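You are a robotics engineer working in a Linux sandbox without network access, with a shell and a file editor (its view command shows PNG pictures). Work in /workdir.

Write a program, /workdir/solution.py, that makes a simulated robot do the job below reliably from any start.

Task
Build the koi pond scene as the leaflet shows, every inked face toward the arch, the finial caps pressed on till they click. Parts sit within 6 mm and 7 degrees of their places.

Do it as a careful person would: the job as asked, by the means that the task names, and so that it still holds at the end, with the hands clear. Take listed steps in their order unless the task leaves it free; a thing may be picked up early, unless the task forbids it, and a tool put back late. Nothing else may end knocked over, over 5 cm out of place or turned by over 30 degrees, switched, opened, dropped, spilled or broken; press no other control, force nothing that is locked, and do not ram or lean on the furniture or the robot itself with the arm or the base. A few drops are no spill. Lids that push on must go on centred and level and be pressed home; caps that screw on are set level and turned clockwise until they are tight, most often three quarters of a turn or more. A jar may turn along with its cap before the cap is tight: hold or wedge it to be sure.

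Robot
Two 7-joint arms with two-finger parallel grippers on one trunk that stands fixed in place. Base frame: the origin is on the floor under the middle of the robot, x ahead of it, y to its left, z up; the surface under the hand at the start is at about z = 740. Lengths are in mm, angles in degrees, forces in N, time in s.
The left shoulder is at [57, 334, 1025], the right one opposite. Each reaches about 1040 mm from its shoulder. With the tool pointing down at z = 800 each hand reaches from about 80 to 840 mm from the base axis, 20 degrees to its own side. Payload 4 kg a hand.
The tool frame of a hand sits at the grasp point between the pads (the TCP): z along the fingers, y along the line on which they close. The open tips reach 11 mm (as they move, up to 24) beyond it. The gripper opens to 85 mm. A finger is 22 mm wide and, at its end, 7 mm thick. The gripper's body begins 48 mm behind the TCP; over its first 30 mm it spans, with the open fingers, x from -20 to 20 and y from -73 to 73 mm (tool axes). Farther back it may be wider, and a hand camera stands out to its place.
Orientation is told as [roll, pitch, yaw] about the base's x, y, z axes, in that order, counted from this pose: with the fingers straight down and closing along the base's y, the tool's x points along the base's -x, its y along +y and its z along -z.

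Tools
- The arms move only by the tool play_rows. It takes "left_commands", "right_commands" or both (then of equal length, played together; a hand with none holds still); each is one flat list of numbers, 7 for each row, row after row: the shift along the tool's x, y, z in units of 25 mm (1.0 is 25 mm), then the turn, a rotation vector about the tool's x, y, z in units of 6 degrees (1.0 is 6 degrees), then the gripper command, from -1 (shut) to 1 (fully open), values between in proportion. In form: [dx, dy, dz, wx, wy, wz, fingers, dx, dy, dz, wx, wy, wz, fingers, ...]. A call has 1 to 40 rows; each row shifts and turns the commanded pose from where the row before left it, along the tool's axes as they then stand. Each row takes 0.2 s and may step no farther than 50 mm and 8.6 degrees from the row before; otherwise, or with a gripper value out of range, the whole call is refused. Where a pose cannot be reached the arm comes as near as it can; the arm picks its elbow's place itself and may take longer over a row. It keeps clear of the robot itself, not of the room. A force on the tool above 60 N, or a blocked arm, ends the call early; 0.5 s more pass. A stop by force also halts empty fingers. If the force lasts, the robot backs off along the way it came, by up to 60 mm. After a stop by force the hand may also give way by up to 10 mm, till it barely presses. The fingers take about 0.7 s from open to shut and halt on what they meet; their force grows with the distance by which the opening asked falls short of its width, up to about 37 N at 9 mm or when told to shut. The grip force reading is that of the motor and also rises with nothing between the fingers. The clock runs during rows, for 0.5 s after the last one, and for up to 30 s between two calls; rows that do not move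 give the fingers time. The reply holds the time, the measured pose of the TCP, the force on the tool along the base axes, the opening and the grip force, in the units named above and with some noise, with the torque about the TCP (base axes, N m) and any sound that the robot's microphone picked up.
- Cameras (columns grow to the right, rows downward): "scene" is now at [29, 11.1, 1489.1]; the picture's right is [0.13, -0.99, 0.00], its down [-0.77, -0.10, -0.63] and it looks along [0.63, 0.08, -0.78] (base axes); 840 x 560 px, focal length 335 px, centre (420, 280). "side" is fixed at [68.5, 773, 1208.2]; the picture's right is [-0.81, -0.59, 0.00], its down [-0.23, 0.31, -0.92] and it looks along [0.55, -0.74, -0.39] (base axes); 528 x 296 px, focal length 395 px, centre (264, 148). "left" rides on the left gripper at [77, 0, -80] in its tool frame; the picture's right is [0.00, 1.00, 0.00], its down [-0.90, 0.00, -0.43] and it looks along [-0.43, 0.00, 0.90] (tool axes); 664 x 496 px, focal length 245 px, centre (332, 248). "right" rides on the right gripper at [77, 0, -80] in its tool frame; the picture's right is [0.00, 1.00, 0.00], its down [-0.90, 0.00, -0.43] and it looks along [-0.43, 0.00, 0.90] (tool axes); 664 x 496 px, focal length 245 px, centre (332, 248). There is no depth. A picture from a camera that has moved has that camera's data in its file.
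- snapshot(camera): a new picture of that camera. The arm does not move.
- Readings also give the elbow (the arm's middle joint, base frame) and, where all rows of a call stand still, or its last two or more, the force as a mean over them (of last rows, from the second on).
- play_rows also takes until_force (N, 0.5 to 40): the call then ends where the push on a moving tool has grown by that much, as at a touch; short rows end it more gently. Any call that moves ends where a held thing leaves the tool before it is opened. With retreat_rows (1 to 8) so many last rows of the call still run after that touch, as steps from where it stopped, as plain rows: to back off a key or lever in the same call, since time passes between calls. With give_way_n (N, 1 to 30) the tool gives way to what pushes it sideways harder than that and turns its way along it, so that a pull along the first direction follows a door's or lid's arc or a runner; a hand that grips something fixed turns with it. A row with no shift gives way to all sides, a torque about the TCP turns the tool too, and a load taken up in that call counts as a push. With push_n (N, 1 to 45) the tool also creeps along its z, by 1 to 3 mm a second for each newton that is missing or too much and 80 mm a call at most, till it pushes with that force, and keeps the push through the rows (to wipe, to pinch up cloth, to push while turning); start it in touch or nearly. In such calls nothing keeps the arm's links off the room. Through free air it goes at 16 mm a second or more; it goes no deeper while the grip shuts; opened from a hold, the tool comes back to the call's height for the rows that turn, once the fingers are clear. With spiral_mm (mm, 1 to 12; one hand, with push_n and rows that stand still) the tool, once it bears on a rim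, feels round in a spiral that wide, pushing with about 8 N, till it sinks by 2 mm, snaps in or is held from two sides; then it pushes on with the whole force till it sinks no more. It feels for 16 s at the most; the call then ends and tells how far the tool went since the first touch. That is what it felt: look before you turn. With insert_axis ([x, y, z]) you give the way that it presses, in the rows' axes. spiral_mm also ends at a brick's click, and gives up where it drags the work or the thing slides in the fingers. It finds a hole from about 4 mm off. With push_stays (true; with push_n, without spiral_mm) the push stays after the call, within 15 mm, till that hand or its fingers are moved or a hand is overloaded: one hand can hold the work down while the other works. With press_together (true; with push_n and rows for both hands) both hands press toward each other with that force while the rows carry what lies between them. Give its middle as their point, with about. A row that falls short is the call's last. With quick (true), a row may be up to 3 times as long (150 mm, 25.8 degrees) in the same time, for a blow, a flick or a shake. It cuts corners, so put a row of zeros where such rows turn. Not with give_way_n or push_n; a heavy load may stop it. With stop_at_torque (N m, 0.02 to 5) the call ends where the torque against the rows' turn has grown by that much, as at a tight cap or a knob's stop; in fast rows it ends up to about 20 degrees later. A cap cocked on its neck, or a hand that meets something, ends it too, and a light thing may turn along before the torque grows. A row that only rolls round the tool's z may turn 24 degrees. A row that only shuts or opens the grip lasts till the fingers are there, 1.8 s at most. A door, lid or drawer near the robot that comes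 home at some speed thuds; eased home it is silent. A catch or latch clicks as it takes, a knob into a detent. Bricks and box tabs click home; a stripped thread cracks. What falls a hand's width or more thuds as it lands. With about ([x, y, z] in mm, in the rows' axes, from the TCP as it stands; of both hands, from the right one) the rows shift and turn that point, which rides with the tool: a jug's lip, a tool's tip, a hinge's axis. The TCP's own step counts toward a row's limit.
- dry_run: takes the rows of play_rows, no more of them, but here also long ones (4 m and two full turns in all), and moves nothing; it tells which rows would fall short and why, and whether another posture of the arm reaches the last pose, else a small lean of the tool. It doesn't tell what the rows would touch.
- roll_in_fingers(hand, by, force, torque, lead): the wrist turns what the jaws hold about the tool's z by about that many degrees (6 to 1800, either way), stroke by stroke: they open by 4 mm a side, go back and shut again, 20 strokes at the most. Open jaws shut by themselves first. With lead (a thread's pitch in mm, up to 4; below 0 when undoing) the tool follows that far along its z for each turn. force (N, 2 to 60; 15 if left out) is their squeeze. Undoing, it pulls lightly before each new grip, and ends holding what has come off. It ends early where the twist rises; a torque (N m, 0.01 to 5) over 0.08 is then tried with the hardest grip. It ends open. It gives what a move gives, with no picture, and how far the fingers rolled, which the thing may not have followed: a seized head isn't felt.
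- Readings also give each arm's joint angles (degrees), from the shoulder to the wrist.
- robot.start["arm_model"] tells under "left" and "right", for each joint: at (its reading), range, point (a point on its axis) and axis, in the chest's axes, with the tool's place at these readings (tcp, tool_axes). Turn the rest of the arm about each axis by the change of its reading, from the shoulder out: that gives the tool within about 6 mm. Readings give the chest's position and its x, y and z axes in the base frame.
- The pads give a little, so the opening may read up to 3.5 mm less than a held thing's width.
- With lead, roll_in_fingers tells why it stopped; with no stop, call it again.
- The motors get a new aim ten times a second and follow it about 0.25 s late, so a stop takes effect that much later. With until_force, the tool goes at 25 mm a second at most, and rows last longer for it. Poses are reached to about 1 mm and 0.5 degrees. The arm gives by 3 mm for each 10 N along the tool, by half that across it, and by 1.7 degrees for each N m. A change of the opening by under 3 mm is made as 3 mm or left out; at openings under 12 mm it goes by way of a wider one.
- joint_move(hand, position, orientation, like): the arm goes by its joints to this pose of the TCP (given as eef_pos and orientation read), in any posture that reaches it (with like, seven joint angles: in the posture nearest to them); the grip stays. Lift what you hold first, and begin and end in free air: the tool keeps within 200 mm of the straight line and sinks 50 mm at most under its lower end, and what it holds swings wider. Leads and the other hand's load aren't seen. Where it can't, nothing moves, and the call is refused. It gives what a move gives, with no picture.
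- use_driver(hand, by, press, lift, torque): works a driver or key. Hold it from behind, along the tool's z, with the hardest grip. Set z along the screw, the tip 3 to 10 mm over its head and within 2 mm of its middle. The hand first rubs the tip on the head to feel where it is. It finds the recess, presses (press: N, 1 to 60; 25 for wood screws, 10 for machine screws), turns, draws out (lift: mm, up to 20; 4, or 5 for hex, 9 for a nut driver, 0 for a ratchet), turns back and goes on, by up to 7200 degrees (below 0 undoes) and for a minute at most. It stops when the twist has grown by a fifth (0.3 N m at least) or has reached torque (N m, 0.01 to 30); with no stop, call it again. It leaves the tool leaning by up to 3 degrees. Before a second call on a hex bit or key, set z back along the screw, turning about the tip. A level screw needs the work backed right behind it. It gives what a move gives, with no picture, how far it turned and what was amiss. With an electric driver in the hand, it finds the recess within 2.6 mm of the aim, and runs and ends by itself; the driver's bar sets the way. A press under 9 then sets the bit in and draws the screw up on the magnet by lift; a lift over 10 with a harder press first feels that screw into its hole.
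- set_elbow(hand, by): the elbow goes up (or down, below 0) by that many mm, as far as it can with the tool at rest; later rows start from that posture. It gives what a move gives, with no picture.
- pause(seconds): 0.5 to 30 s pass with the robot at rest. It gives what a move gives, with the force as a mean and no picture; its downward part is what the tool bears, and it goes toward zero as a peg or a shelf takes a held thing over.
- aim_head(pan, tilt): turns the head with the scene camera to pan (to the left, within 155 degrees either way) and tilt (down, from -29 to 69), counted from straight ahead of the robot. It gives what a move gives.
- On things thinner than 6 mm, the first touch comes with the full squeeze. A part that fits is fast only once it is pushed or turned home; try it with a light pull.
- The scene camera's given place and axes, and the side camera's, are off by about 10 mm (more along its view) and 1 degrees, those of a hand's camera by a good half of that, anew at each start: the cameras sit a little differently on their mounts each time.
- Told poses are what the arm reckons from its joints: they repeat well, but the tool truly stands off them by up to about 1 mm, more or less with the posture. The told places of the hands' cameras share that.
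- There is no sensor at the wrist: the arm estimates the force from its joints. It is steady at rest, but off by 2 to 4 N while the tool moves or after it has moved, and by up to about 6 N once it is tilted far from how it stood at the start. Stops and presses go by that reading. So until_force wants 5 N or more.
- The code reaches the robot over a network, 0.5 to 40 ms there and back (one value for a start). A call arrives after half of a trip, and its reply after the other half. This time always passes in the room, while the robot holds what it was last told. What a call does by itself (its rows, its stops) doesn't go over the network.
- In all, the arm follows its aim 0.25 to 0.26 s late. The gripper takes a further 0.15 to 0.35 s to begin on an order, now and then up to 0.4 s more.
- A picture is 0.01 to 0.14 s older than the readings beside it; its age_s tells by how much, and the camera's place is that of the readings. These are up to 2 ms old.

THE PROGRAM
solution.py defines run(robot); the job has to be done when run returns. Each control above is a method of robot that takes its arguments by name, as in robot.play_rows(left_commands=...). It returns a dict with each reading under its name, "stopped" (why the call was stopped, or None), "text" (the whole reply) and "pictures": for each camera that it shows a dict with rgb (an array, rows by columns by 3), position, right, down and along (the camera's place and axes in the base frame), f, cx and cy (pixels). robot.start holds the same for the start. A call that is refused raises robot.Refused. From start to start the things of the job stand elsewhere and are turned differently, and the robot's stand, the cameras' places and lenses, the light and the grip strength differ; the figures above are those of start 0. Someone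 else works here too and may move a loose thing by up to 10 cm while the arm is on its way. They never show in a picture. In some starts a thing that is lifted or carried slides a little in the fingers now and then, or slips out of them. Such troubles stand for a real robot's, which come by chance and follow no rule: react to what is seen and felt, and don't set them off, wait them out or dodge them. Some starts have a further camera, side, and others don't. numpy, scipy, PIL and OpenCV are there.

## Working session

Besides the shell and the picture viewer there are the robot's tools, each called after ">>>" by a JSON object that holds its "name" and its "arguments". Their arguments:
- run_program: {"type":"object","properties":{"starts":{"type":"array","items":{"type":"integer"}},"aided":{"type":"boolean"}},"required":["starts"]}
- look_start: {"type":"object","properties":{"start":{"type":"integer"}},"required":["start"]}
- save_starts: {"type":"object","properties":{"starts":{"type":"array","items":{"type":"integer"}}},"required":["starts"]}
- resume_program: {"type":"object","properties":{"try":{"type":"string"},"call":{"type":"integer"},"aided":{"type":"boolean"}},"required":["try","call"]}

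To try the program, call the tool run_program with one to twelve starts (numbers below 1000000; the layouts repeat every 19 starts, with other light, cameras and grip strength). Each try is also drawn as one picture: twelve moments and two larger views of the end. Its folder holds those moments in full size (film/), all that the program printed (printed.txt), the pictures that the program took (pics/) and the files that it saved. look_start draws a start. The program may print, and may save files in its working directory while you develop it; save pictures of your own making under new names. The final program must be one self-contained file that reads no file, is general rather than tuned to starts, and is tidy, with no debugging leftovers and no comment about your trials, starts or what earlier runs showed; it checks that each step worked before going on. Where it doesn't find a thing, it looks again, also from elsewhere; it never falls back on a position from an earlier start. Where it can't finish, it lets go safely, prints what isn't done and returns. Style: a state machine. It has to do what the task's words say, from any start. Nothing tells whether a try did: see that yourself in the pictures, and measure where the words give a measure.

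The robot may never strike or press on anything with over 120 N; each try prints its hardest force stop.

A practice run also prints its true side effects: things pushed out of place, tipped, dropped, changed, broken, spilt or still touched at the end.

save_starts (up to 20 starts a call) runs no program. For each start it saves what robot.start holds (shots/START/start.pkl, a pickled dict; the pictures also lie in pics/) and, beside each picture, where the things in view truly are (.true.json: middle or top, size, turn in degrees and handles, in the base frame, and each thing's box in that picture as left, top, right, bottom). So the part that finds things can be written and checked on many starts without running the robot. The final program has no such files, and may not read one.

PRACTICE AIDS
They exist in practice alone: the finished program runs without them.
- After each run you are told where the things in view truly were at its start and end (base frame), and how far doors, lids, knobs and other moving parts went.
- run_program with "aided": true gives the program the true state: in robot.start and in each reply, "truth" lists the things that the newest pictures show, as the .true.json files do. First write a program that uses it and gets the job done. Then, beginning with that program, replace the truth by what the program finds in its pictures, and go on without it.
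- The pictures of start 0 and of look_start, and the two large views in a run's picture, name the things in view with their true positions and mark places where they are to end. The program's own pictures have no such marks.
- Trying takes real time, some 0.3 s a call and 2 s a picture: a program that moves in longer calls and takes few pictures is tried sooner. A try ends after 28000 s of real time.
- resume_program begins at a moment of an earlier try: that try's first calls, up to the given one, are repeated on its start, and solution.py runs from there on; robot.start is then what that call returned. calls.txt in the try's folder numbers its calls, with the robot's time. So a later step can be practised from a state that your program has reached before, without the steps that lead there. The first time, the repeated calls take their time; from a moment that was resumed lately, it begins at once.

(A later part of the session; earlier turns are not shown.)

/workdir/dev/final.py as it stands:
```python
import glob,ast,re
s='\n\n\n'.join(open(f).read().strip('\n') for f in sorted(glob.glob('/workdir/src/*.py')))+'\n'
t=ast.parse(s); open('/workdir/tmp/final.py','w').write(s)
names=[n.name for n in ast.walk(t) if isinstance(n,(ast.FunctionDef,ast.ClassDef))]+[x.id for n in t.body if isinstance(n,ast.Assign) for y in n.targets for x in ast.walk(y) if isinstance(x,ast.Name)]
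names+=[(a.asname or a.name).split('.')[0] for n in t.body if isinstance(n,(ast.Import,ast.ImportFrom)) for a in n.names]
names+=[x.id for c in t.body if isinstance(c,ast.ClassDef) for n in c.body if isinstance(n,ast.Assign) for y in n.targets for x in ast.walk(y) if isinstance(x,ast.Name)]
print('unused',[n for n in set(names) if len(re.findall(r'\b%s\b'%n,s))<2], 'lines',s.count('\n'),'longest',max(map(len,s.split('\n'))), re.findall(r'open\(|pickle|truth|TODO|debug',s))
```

>>> {"name": "run_program", "arguments": {"starts": [71]}}

```text
start 71: the program ran to its end; ended at 1388 s after 945 calls; force stops 0; side effects: none; picture: runs/037_start71/film.png
truly, at the start (base frame, mm): sky panel middle [600.0, 355.0, 822.0], turned -90.0 degrees; reed cutout middle [600.0, -75.0, 813.0], turned -90.0 degrees; reed cutout middle [600.0, -235.0, 813.0], turned -90.0 degrees; wave panel middle [540.0, 355.0, 794.0], turned -90.0 degrees; koi cutout middle [525.0, -235.0, 801.0], turned -90.0 degrees; koi cutout middle [525.0, -65.0, 801.0], turned -90.0 degrees; wave panel middle [480.0, 355.0, 786.0], turned -90.0 degrees; koi cutout middle [525.0, -150.0, 792.0], turned -90.0 degrees; koi cutout middle [450.0, -235.0, 792.0], turned -90.0 degrees; wave panel middle [420.0, 355.0, 778.0], turned -90.0 degrees; lily cutout middle [450.0, -70.0, 782.0], turned -90.0 degrees; lily cutout middle [450.0, -150.0, 782.0], turned -90.0 degrees; pebble panel middle [360.0, 355.0, 771.0], turned -90.0 degrees; arch post middle [600.0, -128.0, 829.0], turned -90.0 degrees; arch post middle [600.0, -182.0, 829.0], turned -90.0 degrees; arch beam middle [338.0, 126.0, 757.0], turned 69.0 degrees
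truly, at the end (base frame, mm): sky panel middle [591.0, 100.0, 825.0], turned -90.0 degrees; reed cutout middle [572.0, 40.0, 816.0], turned -90.0 degrees; reed cutout middle [572.0, 161.0, 816.0], turned -90.0 degrees; wave panel middle [553.0, 100.0, 797.0], turned -90.0 degrees; koi cutout middle [534.0, 132.0, 804.0], turned -90.0 degrees; koi cutout middle [534.0, 67.0, 804.0], turned -90.0 degrees; wave panel middle [515.0, 100.0, 789.0], turned -90.0 degrees; koi cutout middle [496.0, 150.0, 795.0], turned -90.0 degrees; koi cutout middle [496.0, 50.0, 795.0], turned -90.0 degrees; wave panel middle [477.0, 100.0, 781.0], turned -90.0 degrees; lily cutout middle [458.0, 74.0, 785.0], turned -90.0 degrees; lily cutout middle [458.0, 127.0, 785.0], turned -90.0 degrees; pebble panel middle [439.0, 101.0, 774.0], turned -90.0 degrees; arch post middle [439.0, 1.0, 832.0], turned -90.0 degrees; arch post middle [439.0, 199.0, 832.0], turned -89.0 degrees; arch beam middle [439.0, 100.0, 892.0], turned -90.0 degrees
Trouble: the beam slipped out.
Trouble: the right cap slipped out.
Trouble: the right cap slipped out.
The scene is built.
```

View /workdir/runs/037_start71/film.png

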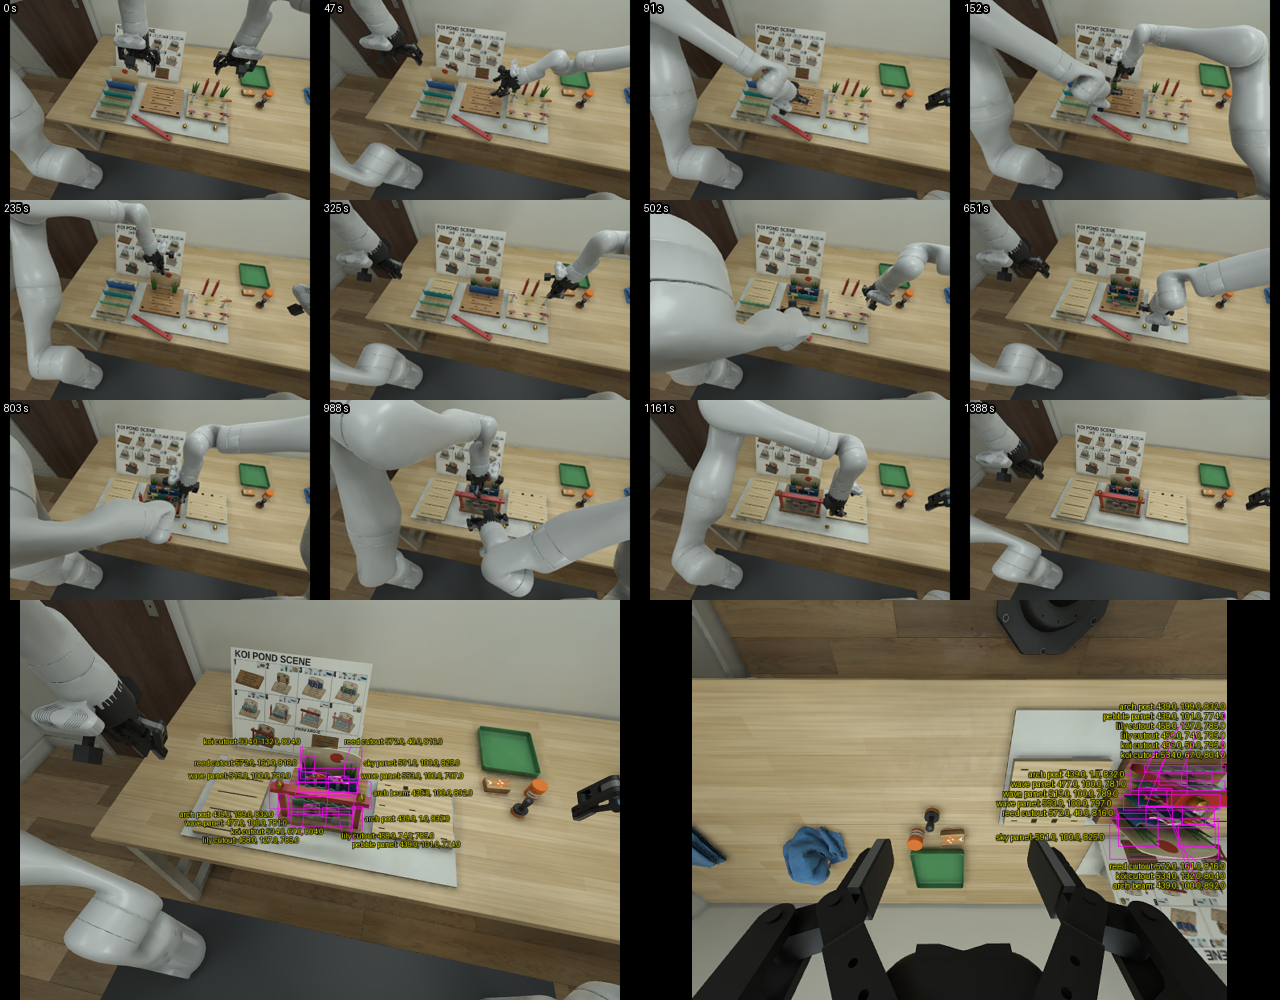

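>>> {"name": "run_program", "arguments": {"starts": [70]}}

```text
start 70: the program ran to its end; ended at 1061 s after 801 calls; force stops 0; side effects: none; picture: runs/038_start70/film.png
truly, at the start (base frame, mm): sky panel middle [650.0, 355.0, 822.0], turned -90.0 degrees; reed cutout middle [650.0, -74.0, 813.0], turned -90.0 degrees; reed cutout middle [650.0, -234.0, 813.0], turned -90.0 degrees; wave panel middle [590.0, 355.0, 794.0], turned -90.0 degrees; koi cutout middle [575.0, -235.0, 801.0], turned -90.0 degrees; koi cutout middle [575.0, -65.0, 801.0], turned -90.0 degrees; wave panel middle [530.0, 355.0, 786.0], turned -90.0 degrees; koi cutout middle [575.0, -149.0, 792.0], turned -90.0 degrees; koi cutout middle [500.0, -235.0, 792.0], turned -90.0 degrees; wave panel middle [470.0, 355.0, 778.0], turned -90.0 degrees; lily cutout middle [500.0, -70.0, 782.0], turned -90.0 degrees; lily cutout middle [500.0, -150.0, 782.0], turned -90.0 degrees; pebble panel middle [410.0, 355.0, 771.0], turned -90.0 degrees; arch post middle [650.0, -128.0, 829.0], turned -90.0 degrees; arch post middle [650.0, -182.0, 829.0], turned -90.0 degrees; arch beam middle [400.0, 52.0, 757.0], turned 84.0 degrees
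truly, at the end (base frame, mm): sky panel middle [641.0, 100.0, 825.0], turned -90.0 degrees; reed cutout middle [622.0, 41.0, 816.0], turned -90.0 degrees; reed cutout middle [620.0, 161.0, 816.0], turned -90.0 degrees; wave panel middle [603.0, 100.0, 797.0], turned -90.0 degrees; koi cutout middle [584.0, 132.0, 804.0], turned -90.0 degrees; koi cutout middle [586.0, 68.0, 804.0], turned -90.0 degrees; wave panel middle [565.0, 101.0, 789.0], turned -90.0 degrees; koi cutout middle [546.0, 151.0, 795.0], turned -90.0 degrees; koi cutout middle [546.0, 50.0, 795.0], turned -89.0 degrees; wave panel middle [527.0, 101.0, 781.0], turned -90.0 degrees; lily cutout middle [508.0, 75.0, 785.0], turned -90.0 degrees; lily cutout middle [508.0, 127.0, 785.0], turned -90.0 degrees; pebble panel middle [489.0, 101.0, 774.0], turned -90.0 degrees; arch post middle [489.0, 1.0, 832.0], turned -90.0 degrees; arch post middle [489.0, 199.0, 832.0], turned -90.0 degrees; arch beam middle [489.0, 100.0, 892.0], turned 90.0 degrees
The scene is built.
```

>>> {"name": "run_program", "arguments": {"starts": [65]}}

```text
start 65: the program ran to its end; ended at 1061 s after 800 calls; force stops 0; side effects: none; picture: runs/039_start65/film.png
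truly, at the start (base frame, mm): sky panel middle [650.0, 355.0, 822.0], turned -90.0 degrees; reed cutout middle [650.0, -75.0, 813.0], turned -90.0 degrees; reed cutout middle [650.0, -235.0, 813.0], turned -90.0 degrees; wave panel middle [590.0, 355.0, 794.0], turned -90.0 degrees; koi cutout middle [575.0, -235.0, 801.0], turned -90.0 degrees; koi cutout middle [575.0, -65.0, 801.0], turned -90.0 degrees; wave panel middle [530.0, 355.0, 786.0], turned -90.0 degrees; koi cutout middle [575.0, -150.0, 792.0], turned -90.0 degrees; koi cutout middle [500.0, -235.0, 792.0], turned -90.0 degrees; wave panel middle [470.0, 355.0, 778.0], turned -90.0 degrees; lily cutout middle [500.0, -70.0, 782.0], turned -90.0 degrees; lily cutout middle [500.0, -150.0, 782.0], turned -90.0 degrees; pebble panel middle [410.0, 355.0, 771.0], turned -90.0 degrees; arch post middle [650.0, -128.0, 829.0], turned -90.0 degrees; arch post middle [650.0, -182.0, 829.0], turned -90.0 degrees; arch beam middle [393.0, 126.0, 757.0], turned 71.0 degrees
truly, at the end (base frame, mm): sky panel middle [641.0, 100.0, 825.0], turned -90.0 degrees; reed cutout middle [622.0, 41.0, 816.0], turned -90.0 degrees; reed cutout middle [622.0, 161.0, 816.0], turned -90.0 degrees; wave panel middle [603.0, 100.0, 797.0], turned -90.0 degrees; koi cutout middle [584.0, 132.0, 804.0], turned -90.0 degrees; koi cutout middle [584.0, 68.0, 804.0], turned -90.0 degrees; wave panel middle [565.0, 100.0, 789.0], turned -90.0 degrees; koi cutout middle [546.0, 150.0, 795.0], turned -90.0 degrees; koi cutout middle [546.0, 50.0, 795.0], turned -90.0 degrees; wave panel middle [527.0, 100.0, 781.0], turned -90.0 degrees; lily cutout middle [508.0, 74.0, 785.0], turned -90.0 degrees; lily cutout middle [508.0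, 126.0, 785.0], turned -90.0 degrees; pebble panel middle [489.0, 100.0, 774.0], turned -90.0 degrees; arch post middle [489.0, 1.0, 832.0], turned -90.0 degrees; arch post middle [489.0, 199.0, 832.0], turned -90.0 degrees; arch beam middle [489.0, 100.0, 892.0], turned -90.0 degrees
The scene is built.
```

>>> {"name": "run_program", "arguments": {"starts": [62]}}

```text
start 62: the program ran to its end; ended at 1311 s after 947 calls; force stops 0; side effects: none; picture: runs/040_start62/film.png
truly, at the start (base frame, mm): sky panel middle [650.0, 255.0, 822.0], turned -90.0 degrees; reed cutout middle [650.0, -174.0, 813.0], turned -90.0 degrees; reed cutout middle [650.0, -334.0, 813.0], turned -90.0 degrees; wave panel middle [590.0, 255.0, 794.0], turned -90.0 degrees; koi cutout middle [575.0, -335.0, 801.0], turned -90.0 degrees; koi cutout middle [575.0, -165.0, 801.0], turned -90.0 degrees; wave panel middle [530.0, 255.0, 786.0], turned -90.0 degrees; koi cutout middle [575.0, -249.0, 792.0], turned -90.0 degrees; koi cutout middle [500.0, -335.0, 792.0], turned -90.0 degrees; wave panel middle [470.0, 255.0, 778.0], turned -90.0 degrees; lily cutout middle [500.0, -170.0, 782.0], turned -90.0 degrees; lily cutout middle [500.0, -250.0, 782.0], turned -90.0 degrees; pebble panel middle [410.0, 255.0, 771.0], turned -90.0 degrees; arch post middle [650.0, -228.0, 829.0], turned -90.0 degrees; arch post middle [650.0, -282.0, 829.0], turned -90.0 degrees; arch beam middle [418.0, 0.0, 757.0], turned -90.0 degrees
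truly, at the end (base frame, mm): sky panel middle [641.0, -1.0, 825.0], turned -90.0 degrees; reed cutout middle [622.0, -59.0, 816.0], turned -90.0 degrees; reed cutout middle [622.0, 60.0, 816.0], turned -91.0 degrees; wave panel middle [603.0, 0.0, 797.0], turned -90.0 degrees; koi cutout middle [584.0, 32.0, 804.0], turned -90.0 degrees; koi cutout middle [584.0, -32.0, 804.0], turned -90.0 degrees; wave panel middle [565.0, 0.0, 789.0], turned -90.0 degrees; koi cutout middle [546.0, 50.0, 795.0], turned -90.0 degrees; koi cutout middle [546.0, -50.0, 795.0], turned -90.0 degrees; wave panel middle [527.0, 0.0, 781.0], turned -90.0 degrees; lily cutout middle [508.0, -26.0, 785.0], turned -90.0 degrees; lily cutout middle [508.0, 26.0, 785.0], turned -90.0 degrees; pebble panel middle [489.0, 0.0, 774.0], turned -90.0 degrees; arch post middle [489.0, -99.0, 832.0], turned -90.0 degrees; arch post middle [489.0, 99.0, 832.0], turned -90.0 degrees; arch beam middle [489.0, 0.0, 892.0], turned -90.0 degrees
Trouble: the right cap slipped out.
Trouble: the fingers missed the right cap.
The scene is built.
```

```bash
cd /workdir; cmp solution.py tmp/final.py && echo same; python - <<'E'
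import glob,cv2,numpy as np
ims=[]
for d in sorted(glob.glob('runs/03[2-9]_*')+glob.glob('runs/040_*')):
    f=sorted(glob.glob(d+'/pics/*_right.png'),key=lambda p:int(p.split('/')[-1].split('_')[0]))[-1]
    im=cv2.resize(cv2.imread(f)[40:340,150:510],None,fx=1.3,fy=1.3,interpolation=cv2.INTER_CUBIC); cv2.putText(im,d[5:],(5,18),0,.6,(0,0,0),2); ims.append(im)
cv2.imwrite('tmp/ends.png',np.vstack([np.hstack(ims[i:i+3]) for i in (0,3,6)]))
E
```

```text
same
```

View /workdir/tmp/ends.png

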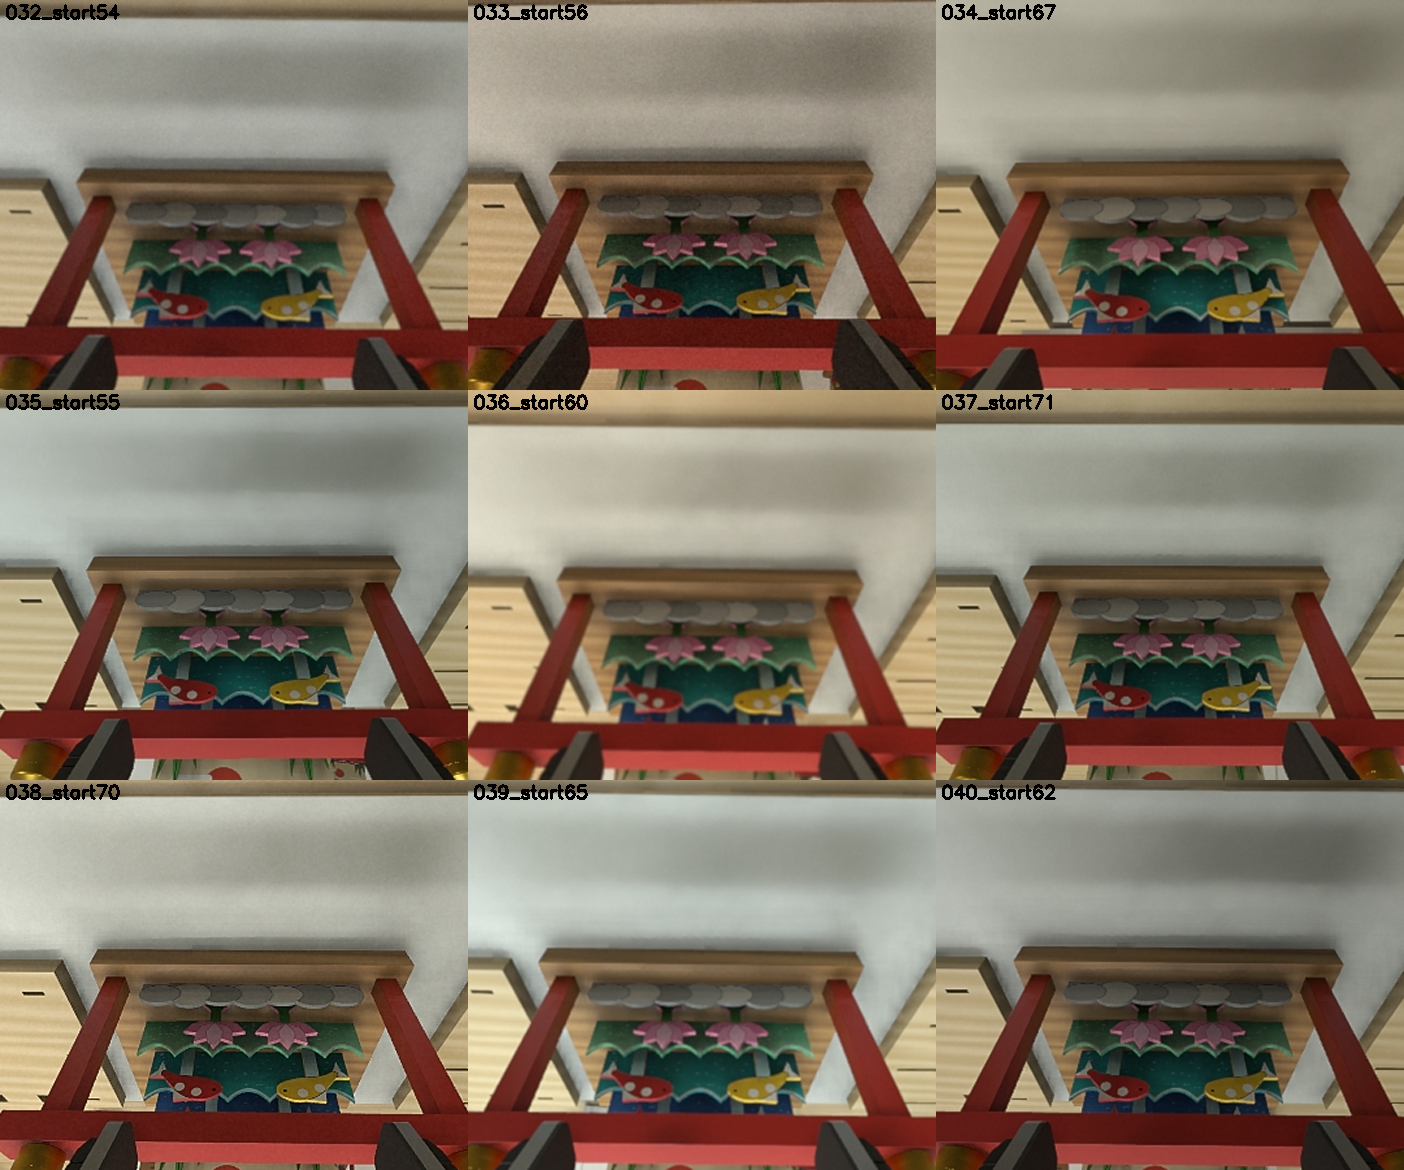

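```bash
cd /workdir; python - <<'E'
import glob,cv2,numpy as np
ims=[]
for d in sorted(glob.glob('runs/03[2-9]_*')+glob.glob('runs/040_*')):
    f=sorted(glob.glob(d+'/pics/*_right.png'),key=lambda p:int(p.split('/')[-1].split('_')[0]))[-1]
    im=cv2.imread(f)[250:420,90:574].copy(); cv2.putText(im,d[5:],(180,16),0,.5,(255,255,255),2); ims.append(im)
cv2.imwrite('tmp/ends.png',np.vstack([np.hstack(ims[i:i+3]) for i in (0,3,6)]))
E
```

```text
(no output)
```

View /workdir/tmp/ends.png

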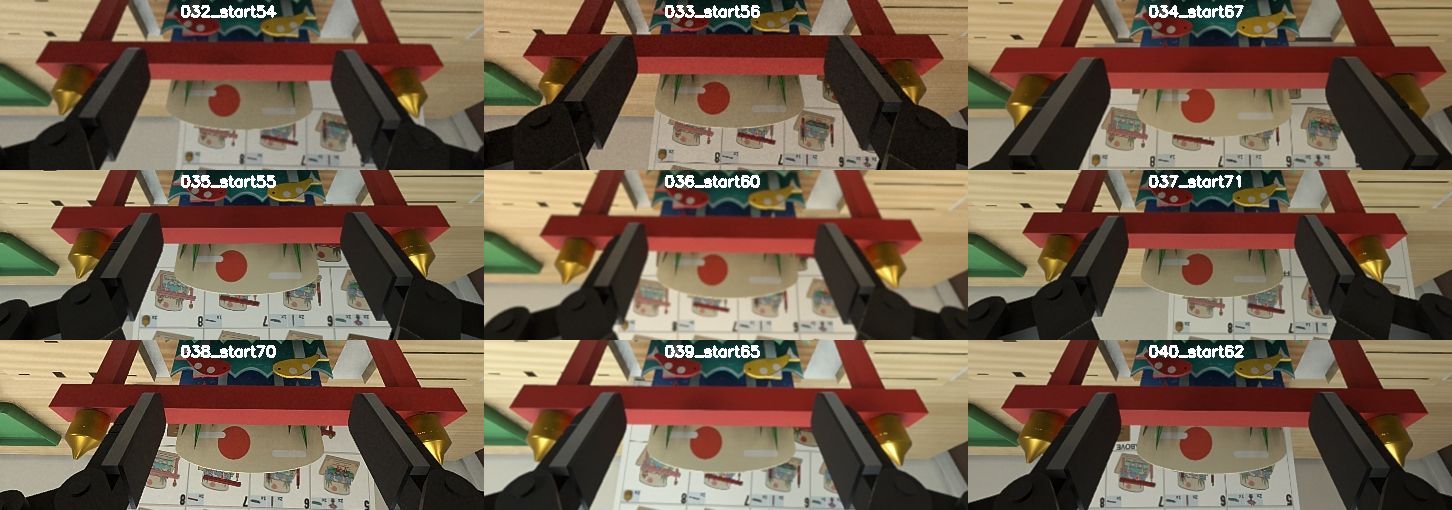

